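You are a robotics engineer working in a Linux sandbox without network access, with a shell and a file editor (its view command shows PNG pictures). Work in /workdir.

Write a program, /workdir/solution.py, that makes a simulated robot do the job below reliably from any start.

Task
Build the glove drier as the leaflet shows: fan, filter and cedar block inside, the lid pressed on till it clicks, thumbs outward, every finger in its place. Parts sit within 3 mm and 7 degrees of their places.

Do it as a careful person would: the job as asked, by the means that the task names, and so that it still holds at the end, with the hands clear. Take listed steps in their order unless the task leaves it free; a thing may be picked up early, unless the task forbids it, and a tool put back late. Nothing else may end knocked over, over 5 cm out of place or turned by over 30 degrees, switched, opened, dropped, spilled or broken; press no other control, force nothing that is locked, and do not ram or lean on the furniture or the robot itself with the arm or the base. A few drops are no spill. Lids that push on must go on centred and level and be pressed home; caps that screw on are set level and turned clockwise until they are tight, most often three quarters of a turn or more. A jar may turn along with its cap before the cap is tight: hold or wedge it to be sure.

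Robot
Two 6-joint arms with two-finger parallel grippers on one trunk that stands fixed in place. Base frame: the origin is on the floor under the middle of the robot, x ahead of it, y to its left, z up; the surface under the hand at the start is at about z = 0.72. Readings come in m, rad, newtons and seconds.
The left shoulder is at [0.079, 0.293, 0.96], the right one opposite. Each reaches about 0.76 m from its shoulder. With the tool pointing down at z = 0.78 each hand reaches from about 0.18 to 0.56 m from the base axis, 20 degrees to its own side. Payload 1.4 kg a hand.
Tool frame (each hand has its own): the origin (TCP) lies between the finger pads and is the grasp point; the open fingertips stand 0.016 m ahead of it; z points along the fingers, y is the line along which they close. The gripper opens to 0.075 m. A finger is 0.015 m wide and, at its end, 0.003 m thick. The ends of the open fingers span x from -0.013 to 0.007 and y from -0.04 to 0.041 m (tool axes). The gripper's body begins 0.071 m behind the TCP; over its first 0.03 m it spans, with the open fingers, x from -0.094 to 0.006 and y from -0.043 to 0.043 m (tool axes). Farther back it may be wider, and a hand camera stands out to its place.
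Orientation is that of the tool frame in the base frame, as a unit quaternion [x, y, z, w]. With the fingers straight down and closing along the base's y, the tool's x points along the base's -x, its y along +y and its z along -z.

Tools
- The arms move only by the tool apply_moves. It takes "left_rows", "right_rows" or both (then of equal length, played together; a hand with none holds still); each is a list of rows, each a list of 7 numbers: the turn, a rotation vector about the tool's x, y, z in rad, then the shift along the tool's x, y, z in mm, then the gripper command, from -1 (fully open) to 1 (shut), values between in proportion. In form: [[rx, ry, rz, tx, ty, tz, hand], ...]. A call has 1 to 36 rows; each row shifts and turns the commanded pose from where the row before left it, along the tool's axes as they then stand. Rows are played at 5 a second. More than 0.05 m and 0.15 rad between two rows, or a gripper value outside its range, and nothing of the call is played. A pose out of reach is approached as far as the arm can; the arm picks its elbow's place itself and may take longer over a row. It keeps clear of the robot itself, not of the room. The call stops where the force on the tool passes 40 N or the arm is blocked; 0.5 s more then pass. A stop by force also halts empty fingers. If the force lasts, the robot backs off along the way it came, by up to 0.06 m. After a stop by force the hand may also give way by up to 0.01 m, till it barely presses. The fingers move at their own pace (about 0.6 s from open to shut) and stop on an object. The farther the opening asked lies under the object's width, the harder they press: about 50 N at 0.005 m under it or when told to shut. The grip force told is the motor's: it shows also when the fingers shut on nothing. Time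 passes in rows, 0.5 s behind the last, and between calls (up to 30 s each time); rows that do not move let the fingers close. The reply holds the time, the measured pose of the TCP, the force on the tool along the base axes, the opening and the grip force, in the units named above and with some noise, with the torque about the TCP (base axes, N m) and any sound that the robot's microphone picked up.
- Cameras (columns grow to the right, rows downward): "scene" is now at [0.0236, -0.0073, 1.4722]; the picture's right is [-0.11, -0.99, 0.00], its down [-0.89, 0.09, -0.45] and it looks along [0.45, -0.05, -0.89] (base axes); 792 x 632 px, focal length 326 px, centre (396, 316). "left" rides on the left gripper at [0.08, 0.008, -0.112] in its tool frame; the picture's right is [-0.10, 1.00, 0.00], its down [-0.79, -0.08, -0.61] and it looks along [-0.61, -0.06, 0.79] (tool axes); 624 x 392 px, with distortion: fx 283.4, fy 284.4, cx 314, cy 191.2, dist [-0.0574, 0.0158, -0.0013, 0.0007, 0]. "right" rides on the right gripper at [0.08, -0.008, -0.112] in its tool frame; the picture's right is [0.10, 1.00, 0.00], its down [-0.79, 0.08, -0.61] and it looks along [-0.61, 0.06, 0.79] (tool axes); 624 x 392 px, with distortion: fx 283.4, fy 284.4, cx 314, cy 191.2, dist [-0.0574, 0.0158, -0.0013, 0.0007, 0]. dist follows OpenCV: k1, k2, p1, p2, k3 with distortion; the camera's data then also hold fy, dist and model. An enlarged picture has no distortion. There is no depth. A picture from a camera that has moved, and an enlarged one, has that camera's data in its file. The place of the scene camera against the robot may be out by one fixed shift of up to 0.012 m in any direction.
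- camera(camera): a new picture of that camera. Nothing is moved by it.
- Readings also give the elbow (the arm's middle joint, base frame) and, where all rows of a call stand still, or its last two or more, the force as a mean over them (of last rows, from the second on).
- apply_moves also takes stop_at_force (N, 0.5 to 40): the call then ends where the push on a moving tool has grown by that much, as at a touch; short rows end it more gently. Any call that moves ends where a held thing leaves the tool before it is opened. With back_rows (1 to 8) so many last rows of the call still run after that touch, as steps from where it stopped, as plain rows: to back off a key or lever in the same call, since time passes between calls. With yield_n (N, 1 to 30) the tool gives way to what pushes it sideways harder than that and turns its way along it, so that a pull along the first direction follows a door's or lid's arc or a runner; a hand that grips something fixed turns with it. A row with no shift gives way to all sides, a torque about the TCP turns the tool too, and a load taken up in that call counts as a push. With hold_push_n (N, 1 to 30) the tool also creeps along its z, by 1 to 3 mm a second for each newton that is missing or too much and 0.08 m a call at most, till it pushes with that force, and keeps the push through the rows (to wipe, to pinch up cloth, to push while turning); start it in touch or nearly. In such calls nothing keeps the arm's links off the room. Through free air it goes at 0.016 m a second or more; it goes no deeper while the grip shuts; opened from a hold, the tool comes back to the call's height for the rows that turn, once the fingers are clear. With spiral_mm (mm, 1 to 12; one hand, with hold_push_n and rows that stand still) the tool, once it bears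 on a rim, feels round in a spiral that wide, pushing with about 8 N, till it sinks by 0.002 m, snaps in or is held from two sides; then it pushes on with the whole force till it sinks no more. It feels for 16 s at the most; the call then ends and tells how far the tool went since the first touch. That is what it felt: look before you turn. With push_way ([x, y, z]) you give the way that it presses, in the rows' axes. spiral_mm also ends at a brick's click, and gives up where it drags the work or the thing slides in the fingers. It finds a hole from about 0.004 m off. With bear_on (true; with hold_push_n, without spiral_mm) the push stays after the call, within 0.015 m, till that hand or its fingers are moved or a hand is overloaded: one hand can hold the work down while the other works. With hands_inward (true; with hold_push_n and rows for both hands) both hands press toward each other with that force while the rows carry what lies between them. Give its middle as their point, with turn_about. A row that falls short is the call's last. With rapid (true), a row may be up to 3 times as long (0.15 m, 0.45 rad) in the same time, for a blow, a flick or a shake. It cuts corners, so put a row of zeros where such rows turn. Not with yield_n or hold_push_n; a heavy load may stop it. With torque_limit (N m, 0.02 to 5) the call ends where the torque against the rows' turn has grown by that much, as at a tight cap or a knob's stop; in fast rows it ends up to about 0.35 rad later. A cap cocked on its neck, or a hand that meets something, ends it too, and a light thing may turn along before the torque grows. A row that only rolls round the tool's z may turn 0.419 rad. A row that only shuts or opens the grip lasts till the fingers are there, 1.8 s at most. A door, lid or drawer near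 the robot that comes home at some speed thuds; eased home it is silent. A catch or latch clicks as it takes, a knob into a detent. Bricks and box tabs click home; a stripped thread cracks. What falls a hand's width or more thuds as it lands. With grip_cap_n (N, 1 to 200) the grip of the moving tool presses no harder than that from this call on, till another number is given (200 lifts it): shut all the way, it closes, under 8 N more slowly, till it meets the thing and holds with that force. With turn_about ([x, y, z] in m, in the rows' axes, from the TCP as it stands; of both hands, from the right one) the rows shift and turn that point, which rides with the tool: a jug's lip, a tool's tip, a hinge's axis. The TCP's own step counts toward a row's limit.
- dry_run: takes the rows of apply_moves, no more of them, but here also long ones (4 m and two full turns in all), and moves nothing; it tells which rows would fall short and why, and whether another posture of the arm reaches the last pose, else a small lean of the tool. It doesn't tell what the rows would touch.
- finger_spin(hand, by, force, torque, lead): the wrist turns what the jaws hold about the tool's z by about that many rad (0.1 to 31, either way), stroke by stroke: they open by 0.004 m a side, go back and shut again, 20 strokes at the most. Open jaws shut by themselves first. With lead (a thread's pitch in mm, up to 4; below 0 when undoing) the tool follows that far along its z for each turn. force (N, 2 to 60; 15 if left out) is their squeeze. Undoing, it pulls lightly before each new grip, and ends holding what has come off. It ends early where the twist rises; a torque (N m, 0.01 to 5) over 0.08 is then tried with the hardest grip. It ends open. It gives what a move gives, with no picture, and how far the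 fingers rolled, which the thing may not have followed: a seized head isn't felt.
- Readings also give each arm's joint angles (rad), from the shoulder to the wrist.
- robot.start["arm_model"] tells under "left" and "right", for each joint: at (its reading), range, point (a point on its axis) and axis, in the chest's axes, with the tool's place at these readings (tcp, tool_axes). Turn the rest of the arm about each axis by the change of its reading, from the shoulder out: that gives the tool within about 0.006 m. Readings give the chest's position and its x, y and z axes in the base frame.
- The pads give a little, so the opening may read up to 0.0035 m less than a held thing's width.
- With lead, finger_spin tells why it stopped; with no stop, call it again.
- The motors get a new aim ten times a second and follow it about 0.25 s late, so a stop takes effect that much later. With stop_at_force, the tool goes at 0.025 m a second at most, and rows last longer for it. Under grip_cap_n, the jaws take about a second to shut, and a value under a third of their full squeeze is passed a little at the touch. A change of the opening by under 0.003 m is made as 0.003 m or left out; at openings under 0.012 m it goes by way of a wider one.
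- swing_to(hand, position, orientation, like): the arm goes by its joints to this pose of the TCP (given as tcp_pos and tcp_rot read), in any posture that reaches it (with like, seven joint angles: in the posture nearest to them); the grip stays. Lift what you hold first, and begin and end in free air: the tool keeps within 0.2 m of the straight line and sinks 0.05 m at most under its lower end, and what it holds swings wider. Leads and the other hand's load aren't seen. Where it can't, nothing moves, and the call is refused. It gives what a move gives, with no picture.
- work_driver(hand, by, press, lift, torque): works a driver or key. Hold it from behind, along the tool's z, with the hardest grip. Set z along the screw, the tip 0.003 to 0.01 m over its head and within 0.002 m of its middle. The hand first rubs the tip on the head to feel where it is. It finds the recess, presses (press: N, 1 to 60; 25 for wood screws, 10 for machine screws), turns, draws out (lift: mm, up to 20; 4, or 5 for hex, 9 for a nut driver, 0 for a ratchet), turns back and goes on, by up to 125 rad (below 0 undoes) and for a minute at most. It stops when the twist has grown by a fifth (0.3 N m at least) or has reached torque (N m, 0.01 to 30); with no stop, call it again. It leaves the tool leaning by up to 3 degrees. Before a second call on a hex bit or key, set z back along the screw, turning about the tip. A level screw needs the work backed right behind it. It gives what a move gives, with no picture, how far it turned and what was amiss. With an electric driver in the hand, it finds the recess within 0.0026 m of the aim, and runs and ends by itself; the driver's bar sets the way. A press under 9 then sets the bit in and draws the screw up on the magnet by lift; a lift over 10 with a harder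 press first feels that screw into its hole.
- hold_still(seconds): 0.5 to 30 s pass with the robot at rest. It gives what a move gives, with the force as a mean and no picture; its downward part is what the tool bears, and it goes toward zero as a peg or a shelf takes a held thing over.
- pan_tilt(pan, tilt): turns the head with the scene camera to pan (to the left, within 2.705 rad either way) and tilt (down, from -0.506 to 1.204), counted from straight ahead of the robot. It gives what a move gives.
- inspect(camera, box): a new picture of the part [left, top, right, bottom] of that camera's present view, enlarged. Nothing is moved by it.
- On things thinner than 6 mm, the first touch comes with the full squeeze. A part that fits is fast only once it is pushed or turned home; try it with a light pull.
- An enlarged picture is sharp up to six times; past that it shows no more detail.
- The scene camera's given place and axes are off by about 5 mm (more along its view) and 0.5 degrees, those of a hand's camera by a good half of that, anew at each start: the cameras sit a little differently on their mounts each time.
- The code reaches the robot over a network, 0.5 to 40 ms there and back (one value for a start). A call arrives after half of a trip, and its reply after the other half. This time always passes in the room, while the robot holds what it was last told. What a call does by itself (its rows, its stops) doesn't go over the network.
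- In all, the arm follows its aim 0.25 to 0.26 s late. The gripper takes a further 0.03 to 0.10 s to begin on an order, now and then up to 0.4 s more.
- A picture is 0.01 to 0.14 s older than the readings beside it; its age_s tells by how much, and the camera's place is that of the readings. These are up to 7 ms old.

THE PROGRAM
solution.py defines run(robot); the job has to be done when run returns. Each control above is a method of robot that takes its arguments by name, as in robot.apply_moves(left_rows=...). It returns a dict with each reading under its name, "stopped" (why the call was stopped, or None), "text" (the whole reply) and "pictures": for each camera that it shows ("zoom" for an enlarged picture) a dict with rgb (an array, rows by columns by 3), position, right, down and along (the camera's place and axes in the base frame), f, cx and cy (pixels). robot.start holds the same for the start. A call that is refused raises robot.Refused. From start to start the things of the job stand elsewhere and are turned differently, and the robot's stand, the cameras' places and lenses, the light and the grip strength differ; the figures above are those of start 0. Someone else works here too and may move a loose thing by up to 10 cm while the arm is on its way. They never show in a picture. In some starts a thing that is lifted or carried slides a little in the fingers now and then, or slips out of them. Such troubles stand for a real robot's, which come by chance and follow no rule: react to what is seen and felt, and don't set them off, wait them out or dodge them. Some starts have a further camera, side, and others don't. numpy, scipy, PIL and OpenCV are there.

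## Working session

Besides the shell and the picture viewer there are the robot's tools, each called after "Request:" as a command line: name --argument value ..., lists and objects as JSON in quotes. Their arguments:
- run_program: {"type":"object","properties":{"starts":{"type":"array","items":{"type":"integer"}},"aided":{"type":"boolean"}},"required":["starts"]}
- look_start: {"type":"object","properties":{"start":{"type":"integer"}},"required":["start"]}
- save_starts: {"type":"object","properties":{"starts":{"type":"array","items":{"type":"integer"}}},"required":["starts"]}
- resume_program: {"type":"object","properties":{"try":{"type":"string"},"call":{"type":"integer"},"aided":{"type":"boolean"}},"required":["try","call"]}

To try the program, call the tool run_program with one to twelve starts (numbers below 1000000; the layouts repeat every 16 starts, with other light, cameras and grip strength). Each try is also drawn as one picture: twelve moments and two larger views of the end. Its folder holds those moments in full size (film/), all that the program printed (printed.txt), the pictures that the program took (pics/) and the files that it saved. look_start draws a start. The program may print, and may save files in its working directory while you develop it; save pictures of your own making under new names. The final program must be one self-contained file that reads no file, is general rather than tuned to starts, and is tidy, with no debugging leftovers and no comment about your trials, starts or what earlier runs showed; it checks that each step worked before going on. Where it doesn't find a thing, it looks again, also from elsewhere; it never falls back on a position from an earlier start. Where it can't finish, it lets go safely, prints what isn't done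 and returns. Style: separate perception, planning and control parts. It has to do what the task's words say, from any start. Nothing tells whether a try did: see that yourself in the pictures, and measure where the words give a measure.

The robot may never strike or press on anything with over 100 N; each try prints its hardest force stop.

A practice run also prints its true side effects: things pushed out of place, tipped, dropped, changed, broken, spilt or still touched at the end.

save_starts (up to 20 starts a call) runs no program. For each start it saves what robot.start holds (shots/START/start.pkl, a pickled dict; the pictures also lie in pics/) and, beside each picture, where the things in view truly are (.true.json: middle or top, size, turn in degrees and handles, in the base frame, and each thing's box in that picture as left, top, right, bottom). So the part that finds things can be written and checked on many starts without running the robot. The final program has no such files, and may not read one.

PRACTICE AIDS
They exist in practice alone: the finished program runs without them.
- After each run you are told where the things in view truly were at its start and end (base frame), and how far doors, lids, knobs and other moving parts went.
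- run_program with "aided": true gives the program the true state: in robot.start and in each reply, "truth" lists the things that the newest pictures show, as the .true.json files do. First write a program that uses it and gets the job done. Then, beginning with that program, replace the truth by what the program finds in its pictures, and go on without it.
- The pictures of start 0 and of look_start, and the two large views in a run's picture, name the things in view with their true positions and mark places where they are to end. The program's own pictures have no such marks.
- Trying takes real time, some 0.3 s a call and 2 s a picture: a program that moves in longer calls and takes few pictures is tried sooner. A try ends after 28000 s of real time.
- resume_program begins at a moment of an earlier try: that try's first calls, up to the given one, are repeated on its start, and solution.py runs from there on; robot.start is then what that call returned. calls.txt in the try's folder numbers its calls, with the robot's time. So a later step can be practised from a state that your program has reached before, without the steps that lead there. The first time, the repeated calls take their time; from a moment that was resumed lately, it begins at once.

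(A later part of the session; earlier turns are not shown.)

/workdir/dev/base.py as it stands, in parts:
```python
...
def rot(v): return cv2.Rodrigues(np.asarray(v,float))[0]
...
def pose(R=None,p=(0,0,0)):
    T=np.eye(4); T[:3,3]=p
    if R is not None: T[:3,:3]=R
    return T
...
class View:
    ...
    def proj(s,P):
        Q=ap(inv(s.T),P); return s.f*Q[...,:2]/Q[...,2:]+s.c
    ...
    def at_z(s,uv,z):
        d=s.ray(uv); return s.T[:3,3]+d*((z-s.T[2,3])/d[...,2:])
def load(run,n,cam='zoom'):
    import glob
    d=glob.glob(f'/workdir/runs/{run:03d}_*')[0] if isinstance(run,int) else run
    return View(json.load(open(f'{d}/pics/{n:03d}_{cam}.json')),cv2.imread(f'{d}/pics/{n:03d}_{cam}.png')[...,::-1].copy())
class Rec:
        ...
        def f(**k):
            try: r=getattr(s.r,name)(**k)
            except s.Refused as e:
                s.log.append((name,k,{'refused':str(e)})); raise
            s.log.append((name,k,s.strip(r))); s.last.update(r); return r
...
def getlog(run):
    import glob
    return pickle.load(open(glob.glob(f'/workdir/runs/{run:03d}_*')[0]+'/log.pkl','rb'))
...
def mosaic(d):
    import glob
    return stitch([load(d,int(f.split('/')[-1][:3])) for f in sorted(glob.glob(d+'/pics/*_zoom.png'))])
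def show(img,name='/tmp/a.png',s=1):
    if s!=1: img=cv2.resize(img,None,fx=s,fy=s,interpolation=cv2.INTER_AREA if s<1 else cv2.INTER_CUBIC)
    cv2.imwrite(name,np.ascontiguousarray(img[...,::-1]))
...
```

```bash
cd /workdir
python3 - <<'E'
import sys; sys.path.insert(0,'/workdir/dev')
from base import *
im=[load(6,i).img for i in (104,105,107,110,113,279)]
print([i.shape for i in im])
im=[(255*(cv2.resize(i,(624,392))/255.)**.6).astype(np.uint8) for i in im]
show(np.vstack([np.hstack(im[:3]),np.hstack(im[3:])]))
L=getlog(6)
ids=[i for i,l in enumerate(L) if l[0]=='inspect' and l[1]['camera']=='scene' and i>18]; print(ids)
im=[(255*(load(6,i).img/255.)**.6).astype(np.uint8) for i in ids[:12]]
show(np.vstack([np.hstack(im[k:k+4]) for k in (0,4,8)]),'/tmp/b.png',.6)
E
```

```text
Traceback (most recent call last):
  File "<stdin>", line 3, in <module>
  File "/workdir/dev/base.py", line 69, in load
    return View(json.load(open(f'{d}/pics/{n:03d}_{cam}.json')),cv2.imread(f'{d}/pics/{n:03d}_{cam}.png')[...,::-1].copy())
                          ~~~~^^^^^^^^^^^^^^^^^^^^^^^^^^^^^^^^
FileNotFoundError: [Errno 2] No such file or directory: '/workdir/runs/006_start0/pics/104_zoom.json'
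```

View /tmp/a.png

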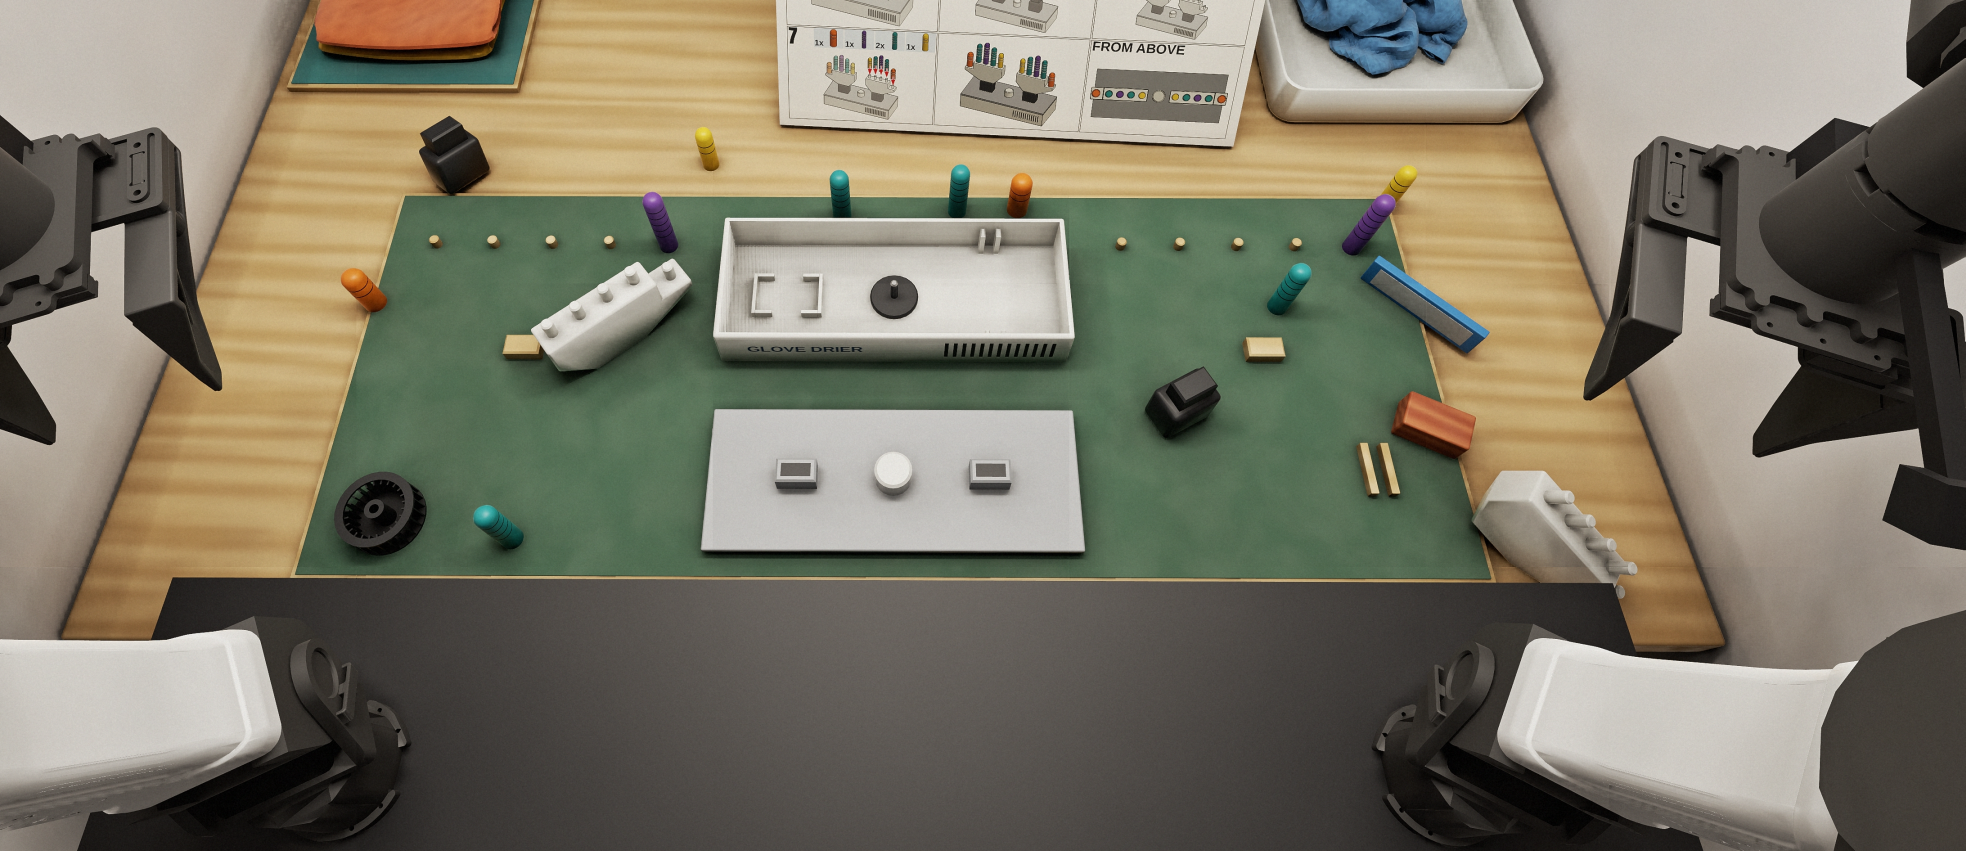

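View /tmp/b.png

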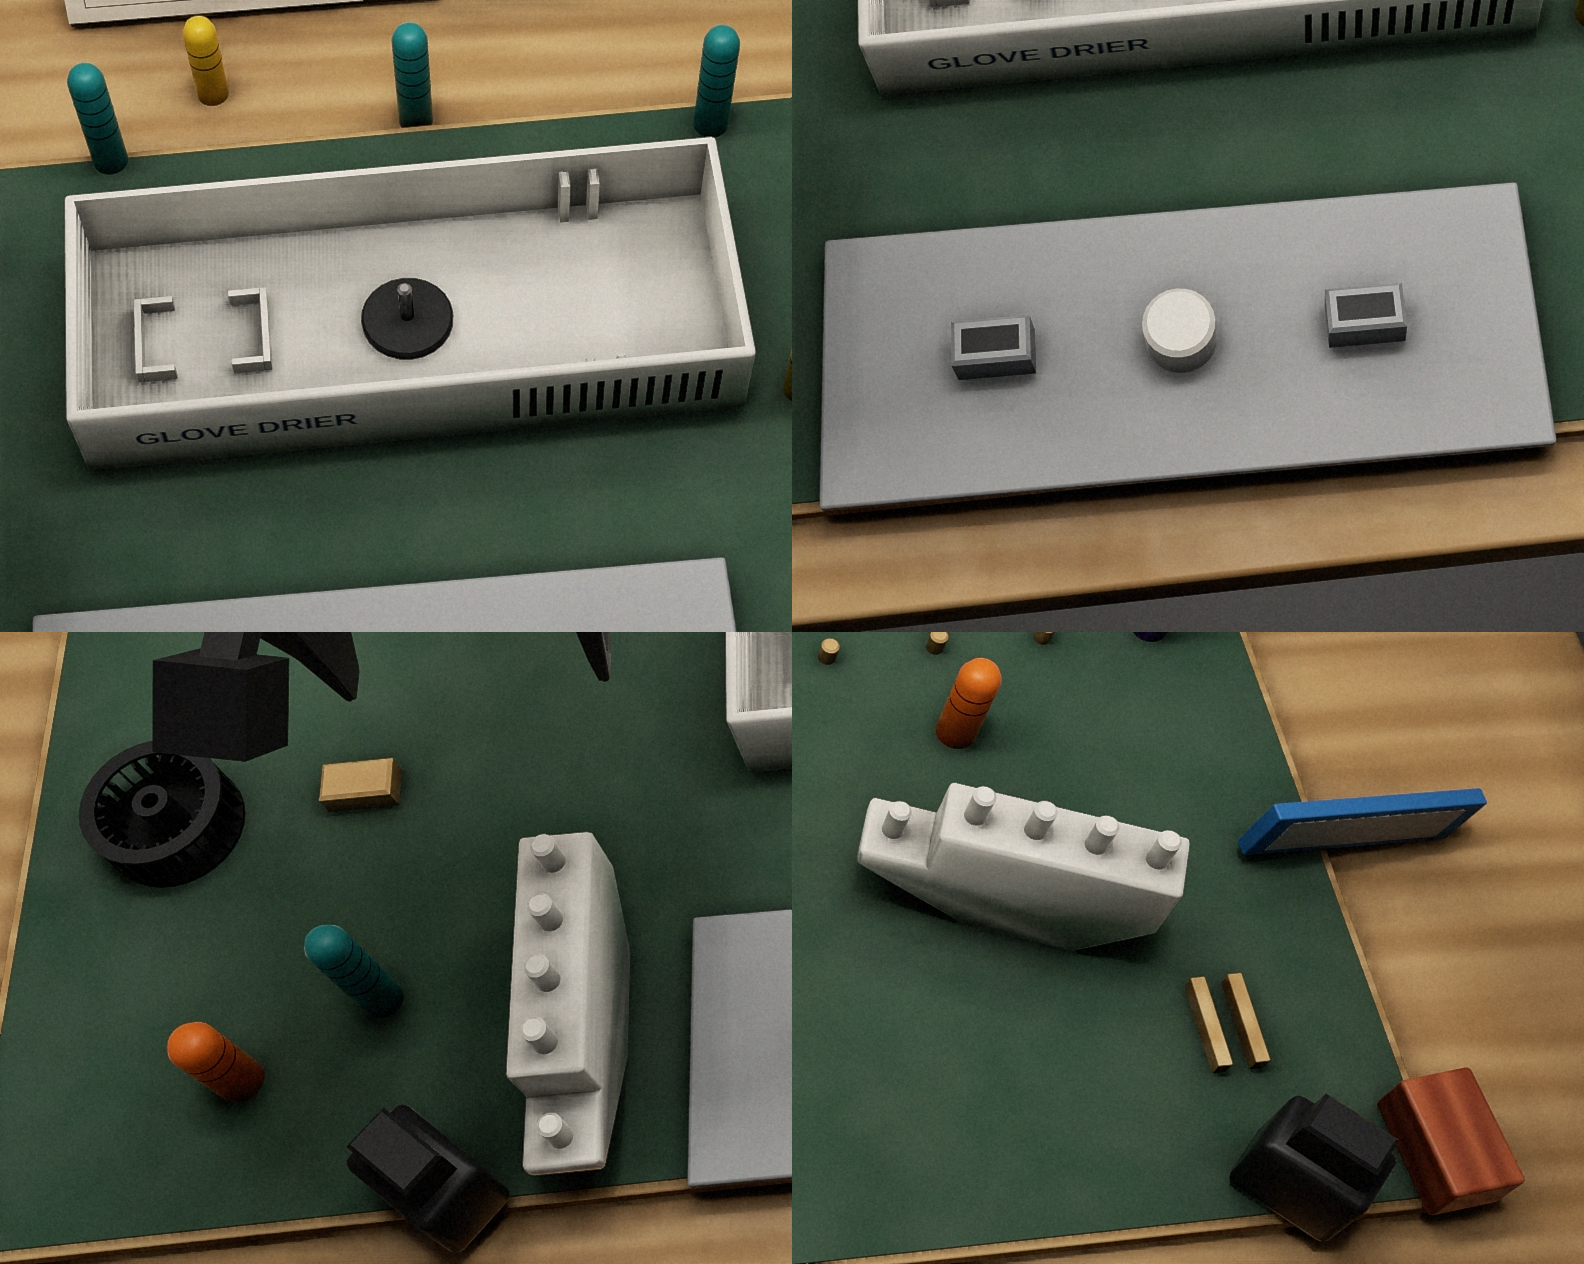

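```bash
cd /workdir; ls runs/006_start0/pics/*.png | sed 's/.*\///;s/_zoom.png//' | tr '\n' ' '; df -h /workdir /tmp | cat; du -sh runs/006_start0
```

```text
000_left.png 000_right.png 000_scene.png 006_scene.png 007 008 009 010 011 012 013 014 015 016 018 019 022 023 025 026 029 030 032 033 036 037 039 040 043 044 046 047 050 051 053 054 057 058 060 061 064 065 067 070 072 075 077 079 082 084 087 089 092 094 096 099 101 103 106 108 111 113 116 118 121 122 125 126 128 129 131 132 208 209 211 212 215 216 218 219 221 222 225 226 228 229 231 232 234 235 237 238 241 242 244 245 247 248 250 251 253 256 258 260 262 265 267 269 271 273 276 278 280 283 285 287 289 292 294 296 298 300 304 305 307 308 310 311 313 314 Filesystem      Size  Used Avail Use% Mounted on
/dev/vda        252G  1.6G   80G   2% /
/dev/vda        252G  1.6G   80G   2% /
64M	runs/006_start0
```

```bash
cd /workdir; head -30 runs/006_start0/calls.txt | tr '\n' ';'; cat >> dev/base.py <<'E'
class Run:
    "a recorded run: .log, .view(i) by log index, .reading(i) latest readings at i"
    def __init__(s,run):
        import glob
        s.d=glob.glob(f'/workdir/runs/{run:03d}_*')[0] if isinstance(run,int) else run
        s.log=pickle.load(open(s.d+'/log.pkl','rb'))
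        fs=sorted((f for f in glob.glob(s.d+'/pics/*.png') if '/000_' not in f),key=lambda f:int(f.split('/')[-1].split('_')[0]))
        s.ids=[i for i,l in enumerate(s.log) if i and l[2].get('pictures')]; assert len(fs)==len(s.ids),(len(fs),len(s.ids)); s.f=dict(zip(s.ids,fs))
    def view(s,i): return View(list(s.log[i][2]['pictures'].values())[0],cv2.imread(s.f[i])[...,::-1].copy())
    def reading(s,i): return [l[2] for l in s.log[:i+1] if 'clock' in l[2]][-1]
E
python3 - <<'E'
import sys; sys.path.insert(0,'/workdir/dev')
from base import *
R=Run(6)
im=[R.view(i).img for i in (104,105,107,110,113,279)]
print([i.shape for i in im])
im=[(255*(cv2.resize(i,(624,392))/255.)**.6).astype(np.uint8) for i in im]
show(np.vstack([np.hstack(im[:3]),np.hstack(im[3:])]),s=.85)
L=R.log
ids=[i for i,l in enumerate(L) if l[0]=='inspect' and l[1]['camera']=='scene' and i>18]; print(ids)
im=[(255*(R.view(i).img/255.)**.6).astype(np.uint8) for i in ids[:12]]
show(np.vstack([np.hstack(im[k:k+4]) for k in (0,4,8)]),'/tmp/b.png',.5)
E
```

```text
1 2.4 s apply_moves;2 3.7 s apply_moves;3 4.8 s pan_tilt;4 5.8 s hold_still;5 5.9 s camera;6 5.9 s inspect;7 6.0 s inspect;8 6.0 s inspect;9 6.1 s inspect;10 6.2 s inspect;11 6.2 s inspect;12 6.2 s inspect;13 6.3 s inspect;14 6.4 s inspect;15 6.4 s inspect;16 10.6 s apply_moves;17 10.6 s inspect;18 10.7 s inspect;19 13.4 s apply_moves;20 13.5 s inspect;21 13.5 s inspect;22 15.9 s apply_moves;23 15.9 s inspect;24 16.0 s inspect;25 20.6 s apply_moves;26 20.7 s inspect;27 20.7 s inspect;28 23.7 s apply_moves;29 23.7 s inspect;30 23.8 s inspect;[(388, 624, 3), (388, 624, 3), (388, 624, 3), (388, 624, 3), (388, 624, 3), (388, 624, 3)]
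[21, 24, 27, 30, 33, 36, 39, 42, 45, 48, 51, 54, 57, 184, 187, 190, 193, 196, 199, 202, 205, 208, 211, 214, 217, 220, 223]
```

View /tmp/a.png

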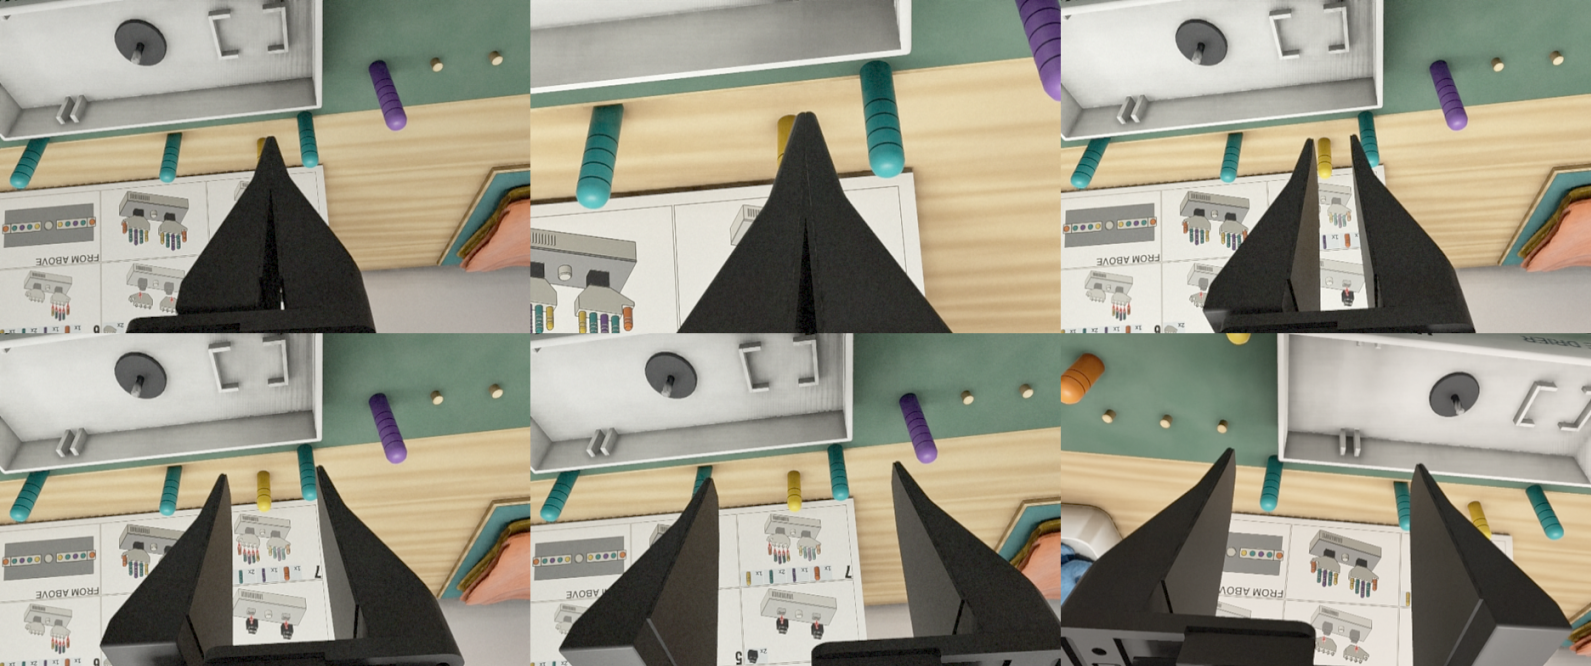

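View /tmp/b.png

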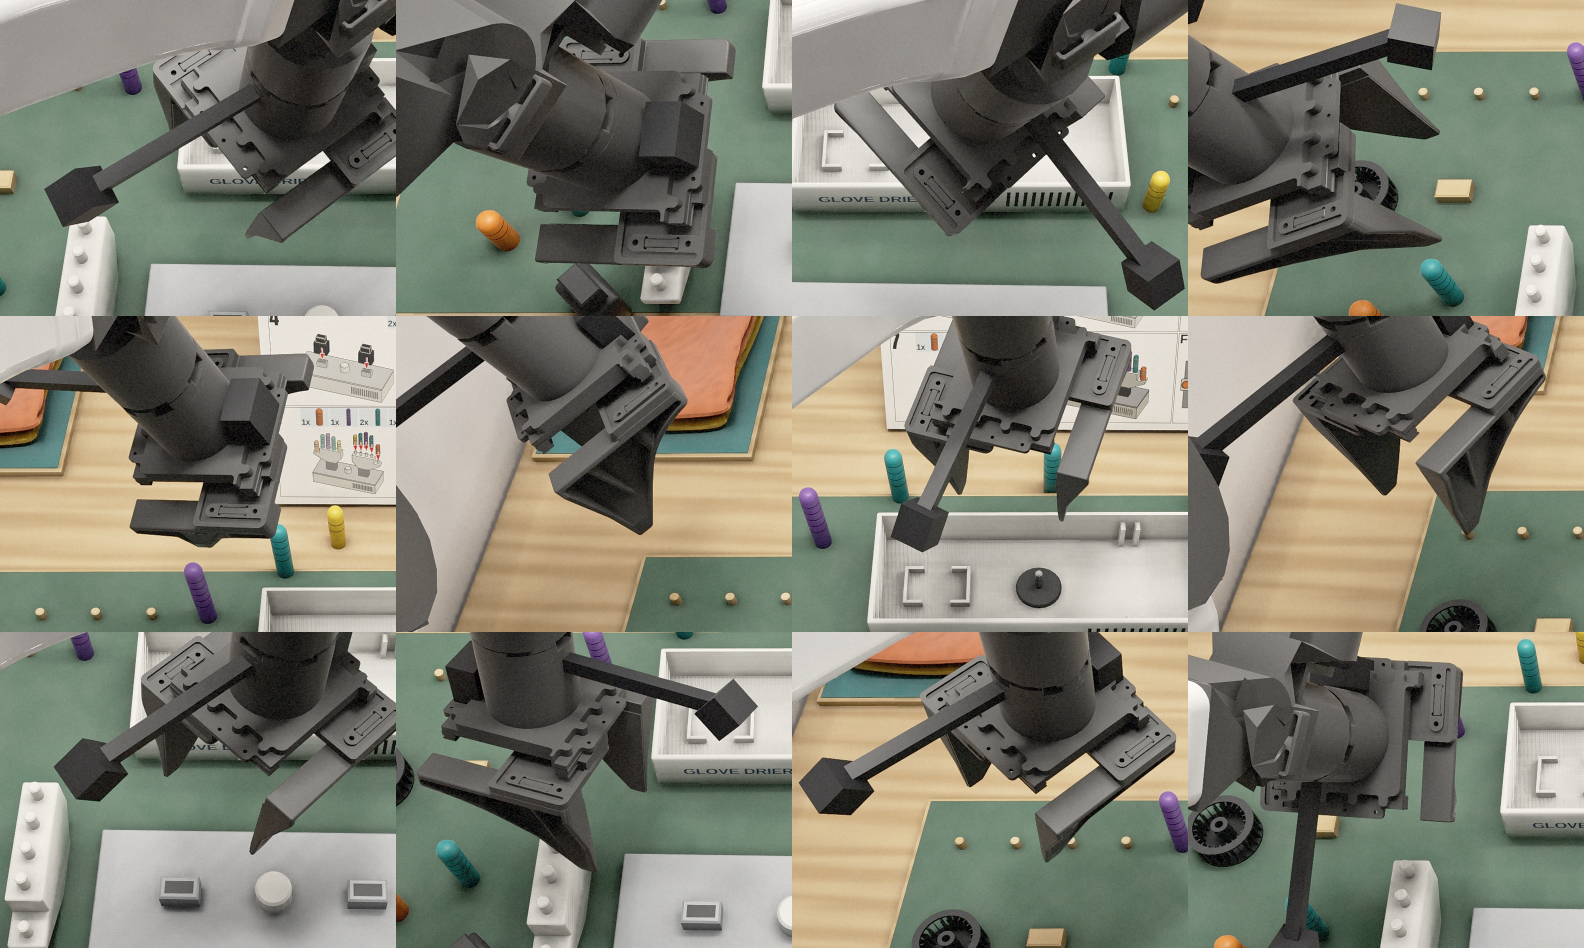

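```bash
cd /workdir; python3 - <<'E'
import sys; sys.path.insert(0,'/workdir/dev')
from base import *
from scipy.optimize import least_squares
m=mosaic('/workdir/runs/004_start13')
px=lambda p:np.array(p)/.45
# base rim corners + long tube tops
P=np.array([[.475,.14,.775],[.475,-.14,.775],[.365,-.14,.775],[.365,.14,.775],[.365,.14,.729],[.365,-.14,.729]])
U=px([[725,218],[1063.5,219.5],[1075,336.5],[713,335],[721,360],[1067,361]])
T0=m.T.copy()
def res(x):
    m.T=T0@pose(rot(x[3:]),x[:3]); return np.r_[(m.proj(P)-U).ravel(),x[:3]/.008,x[3:]/.009]
x=least_squares(res,np.zeros(6)).x; print(x,res(x))
b=np.array([.42,0,.729])
def at(p,z): return ((m.at_z(px(p),z)-b)*1000).round(1)
print('mat outer',at([[403,195],[1390,198],[1495,582],[291,577]],.729))
print('pegs',at([[434,240],[492,240],[550,240],[609,240],[1121,242],[1180,242],[1238,242],[1297,243]],.738))
print('block',at([[506,336],[503,353],[1246,338],[1283,338],[1286,355]],.739))
print('rails',at([[1357,444],[1367,444],[1370,493],[1379,493],[1379,444],[1389,444],[1400,493]],.739))
print('lid',at([[714,409],[1073,410],[1085,551],[701,550]],.739))
print('plate',(m.at_z(px([[173,577],[1613,584]]),.893)).round(3),'table',at([[62,637],[1727,648],[290,60],[1525,110]],.72))
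print('leaflet',at([[778,127],[1233,147]],.72),'tray',at([[1280,122],[1525,122]],.72),'cloth',at([[289,91],[520,92]],.72))
m0=mosaic('/workdir/runs/004_start3')
uv=m0.proj([[.411,.509,.734],[.463,-.438,.768],[.365,.201,.758],[.279,-.465,.73],[.567,.437,.741],[.288,-.333,.741],[.47,-.085,.74],[.47,.085,.74]]).astype(int)
im=[cv2.resize(m0.img[max(y-160,0):y+160,max(x-190,0):x+190],(456,384)) for x,y in uv]
show((255*(np.vstack([np.hstack(im[:4]),np.hstack(im[4:])])/255)**.75).astype(np.uint8))
E
```

```text
[-0.0004  0.0176 -0.0034  0.0118  0.0028 -0.0031] [ 1.014  -2.7011 -0.3931 -3.1832  0.0156  0.1132 -0.059   0.6302  1.4025  2.3409 -1.9704  2.7491 -0.0523  2.1972 -0.4264  1.3165  0.3162 -0.342 ]
mat outer [[ 107.8  439.2    0. ]
 [ 108.6 -444.1    0. ]
 [-230.  -436.8    0. ]
 [-228.9  436.2    0. ]]
pegs [[  54.6  395.6    9. ]
 [  54.8  345.8    9. ]
 [  55.1  296.     9. ]
 [  55.3  245.4    9. ]
 [  55.2 -195.1    9. ]
 [  55.4 -246.     9. ]
 [  55.6 -296.     9. ]
 [  54.8 -346.8    9. ]]
block [[ -38.   315.1   10. ]
 [ -53.3  314.5   10. ]
 [ -37.4 -286.4   10. ]
 [ -37.3 -316.6   10. ]
 [ -52.7 -316.1   10. ]]
rails [[-128.3 -356.    10. ]
 [-128.3 -363.7   10. ]
 [-167.  -356.8   10. ]
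 [-167.  -363.5   10. ]
 [-128.2 -372.9   10. ]
 [-128.2 -380.6   10. ]
 [-167.  -379.3   10. ]]
lid [[-101.1  140.4   10. ]
 [-101.  -140.    10. ]
 [-211.1 -139.2   10. ]
 [-211.2  139.5   10. ]]
plate [[ 0.151  0.406  0.893]
 [ 0.149 -0.407  0.893]] table [[-269.2  591.1   -9. ]
 [-273.6 -593.9   -9. ]
 [ 275.1  595.9   -9. ]
 [ 218.2 -604.6   -9. ]]
leaflet [[ 193.8  110.3   -9. ]
 [ 172.2 -316.6   -9. ]] tray [[ 202.3 -366.3   -9. ]
 [ 203.5 -600.    -9. ]] cloth [[235.5 584.7  -9. ]
 [235.4 362.   -9. ]]
```

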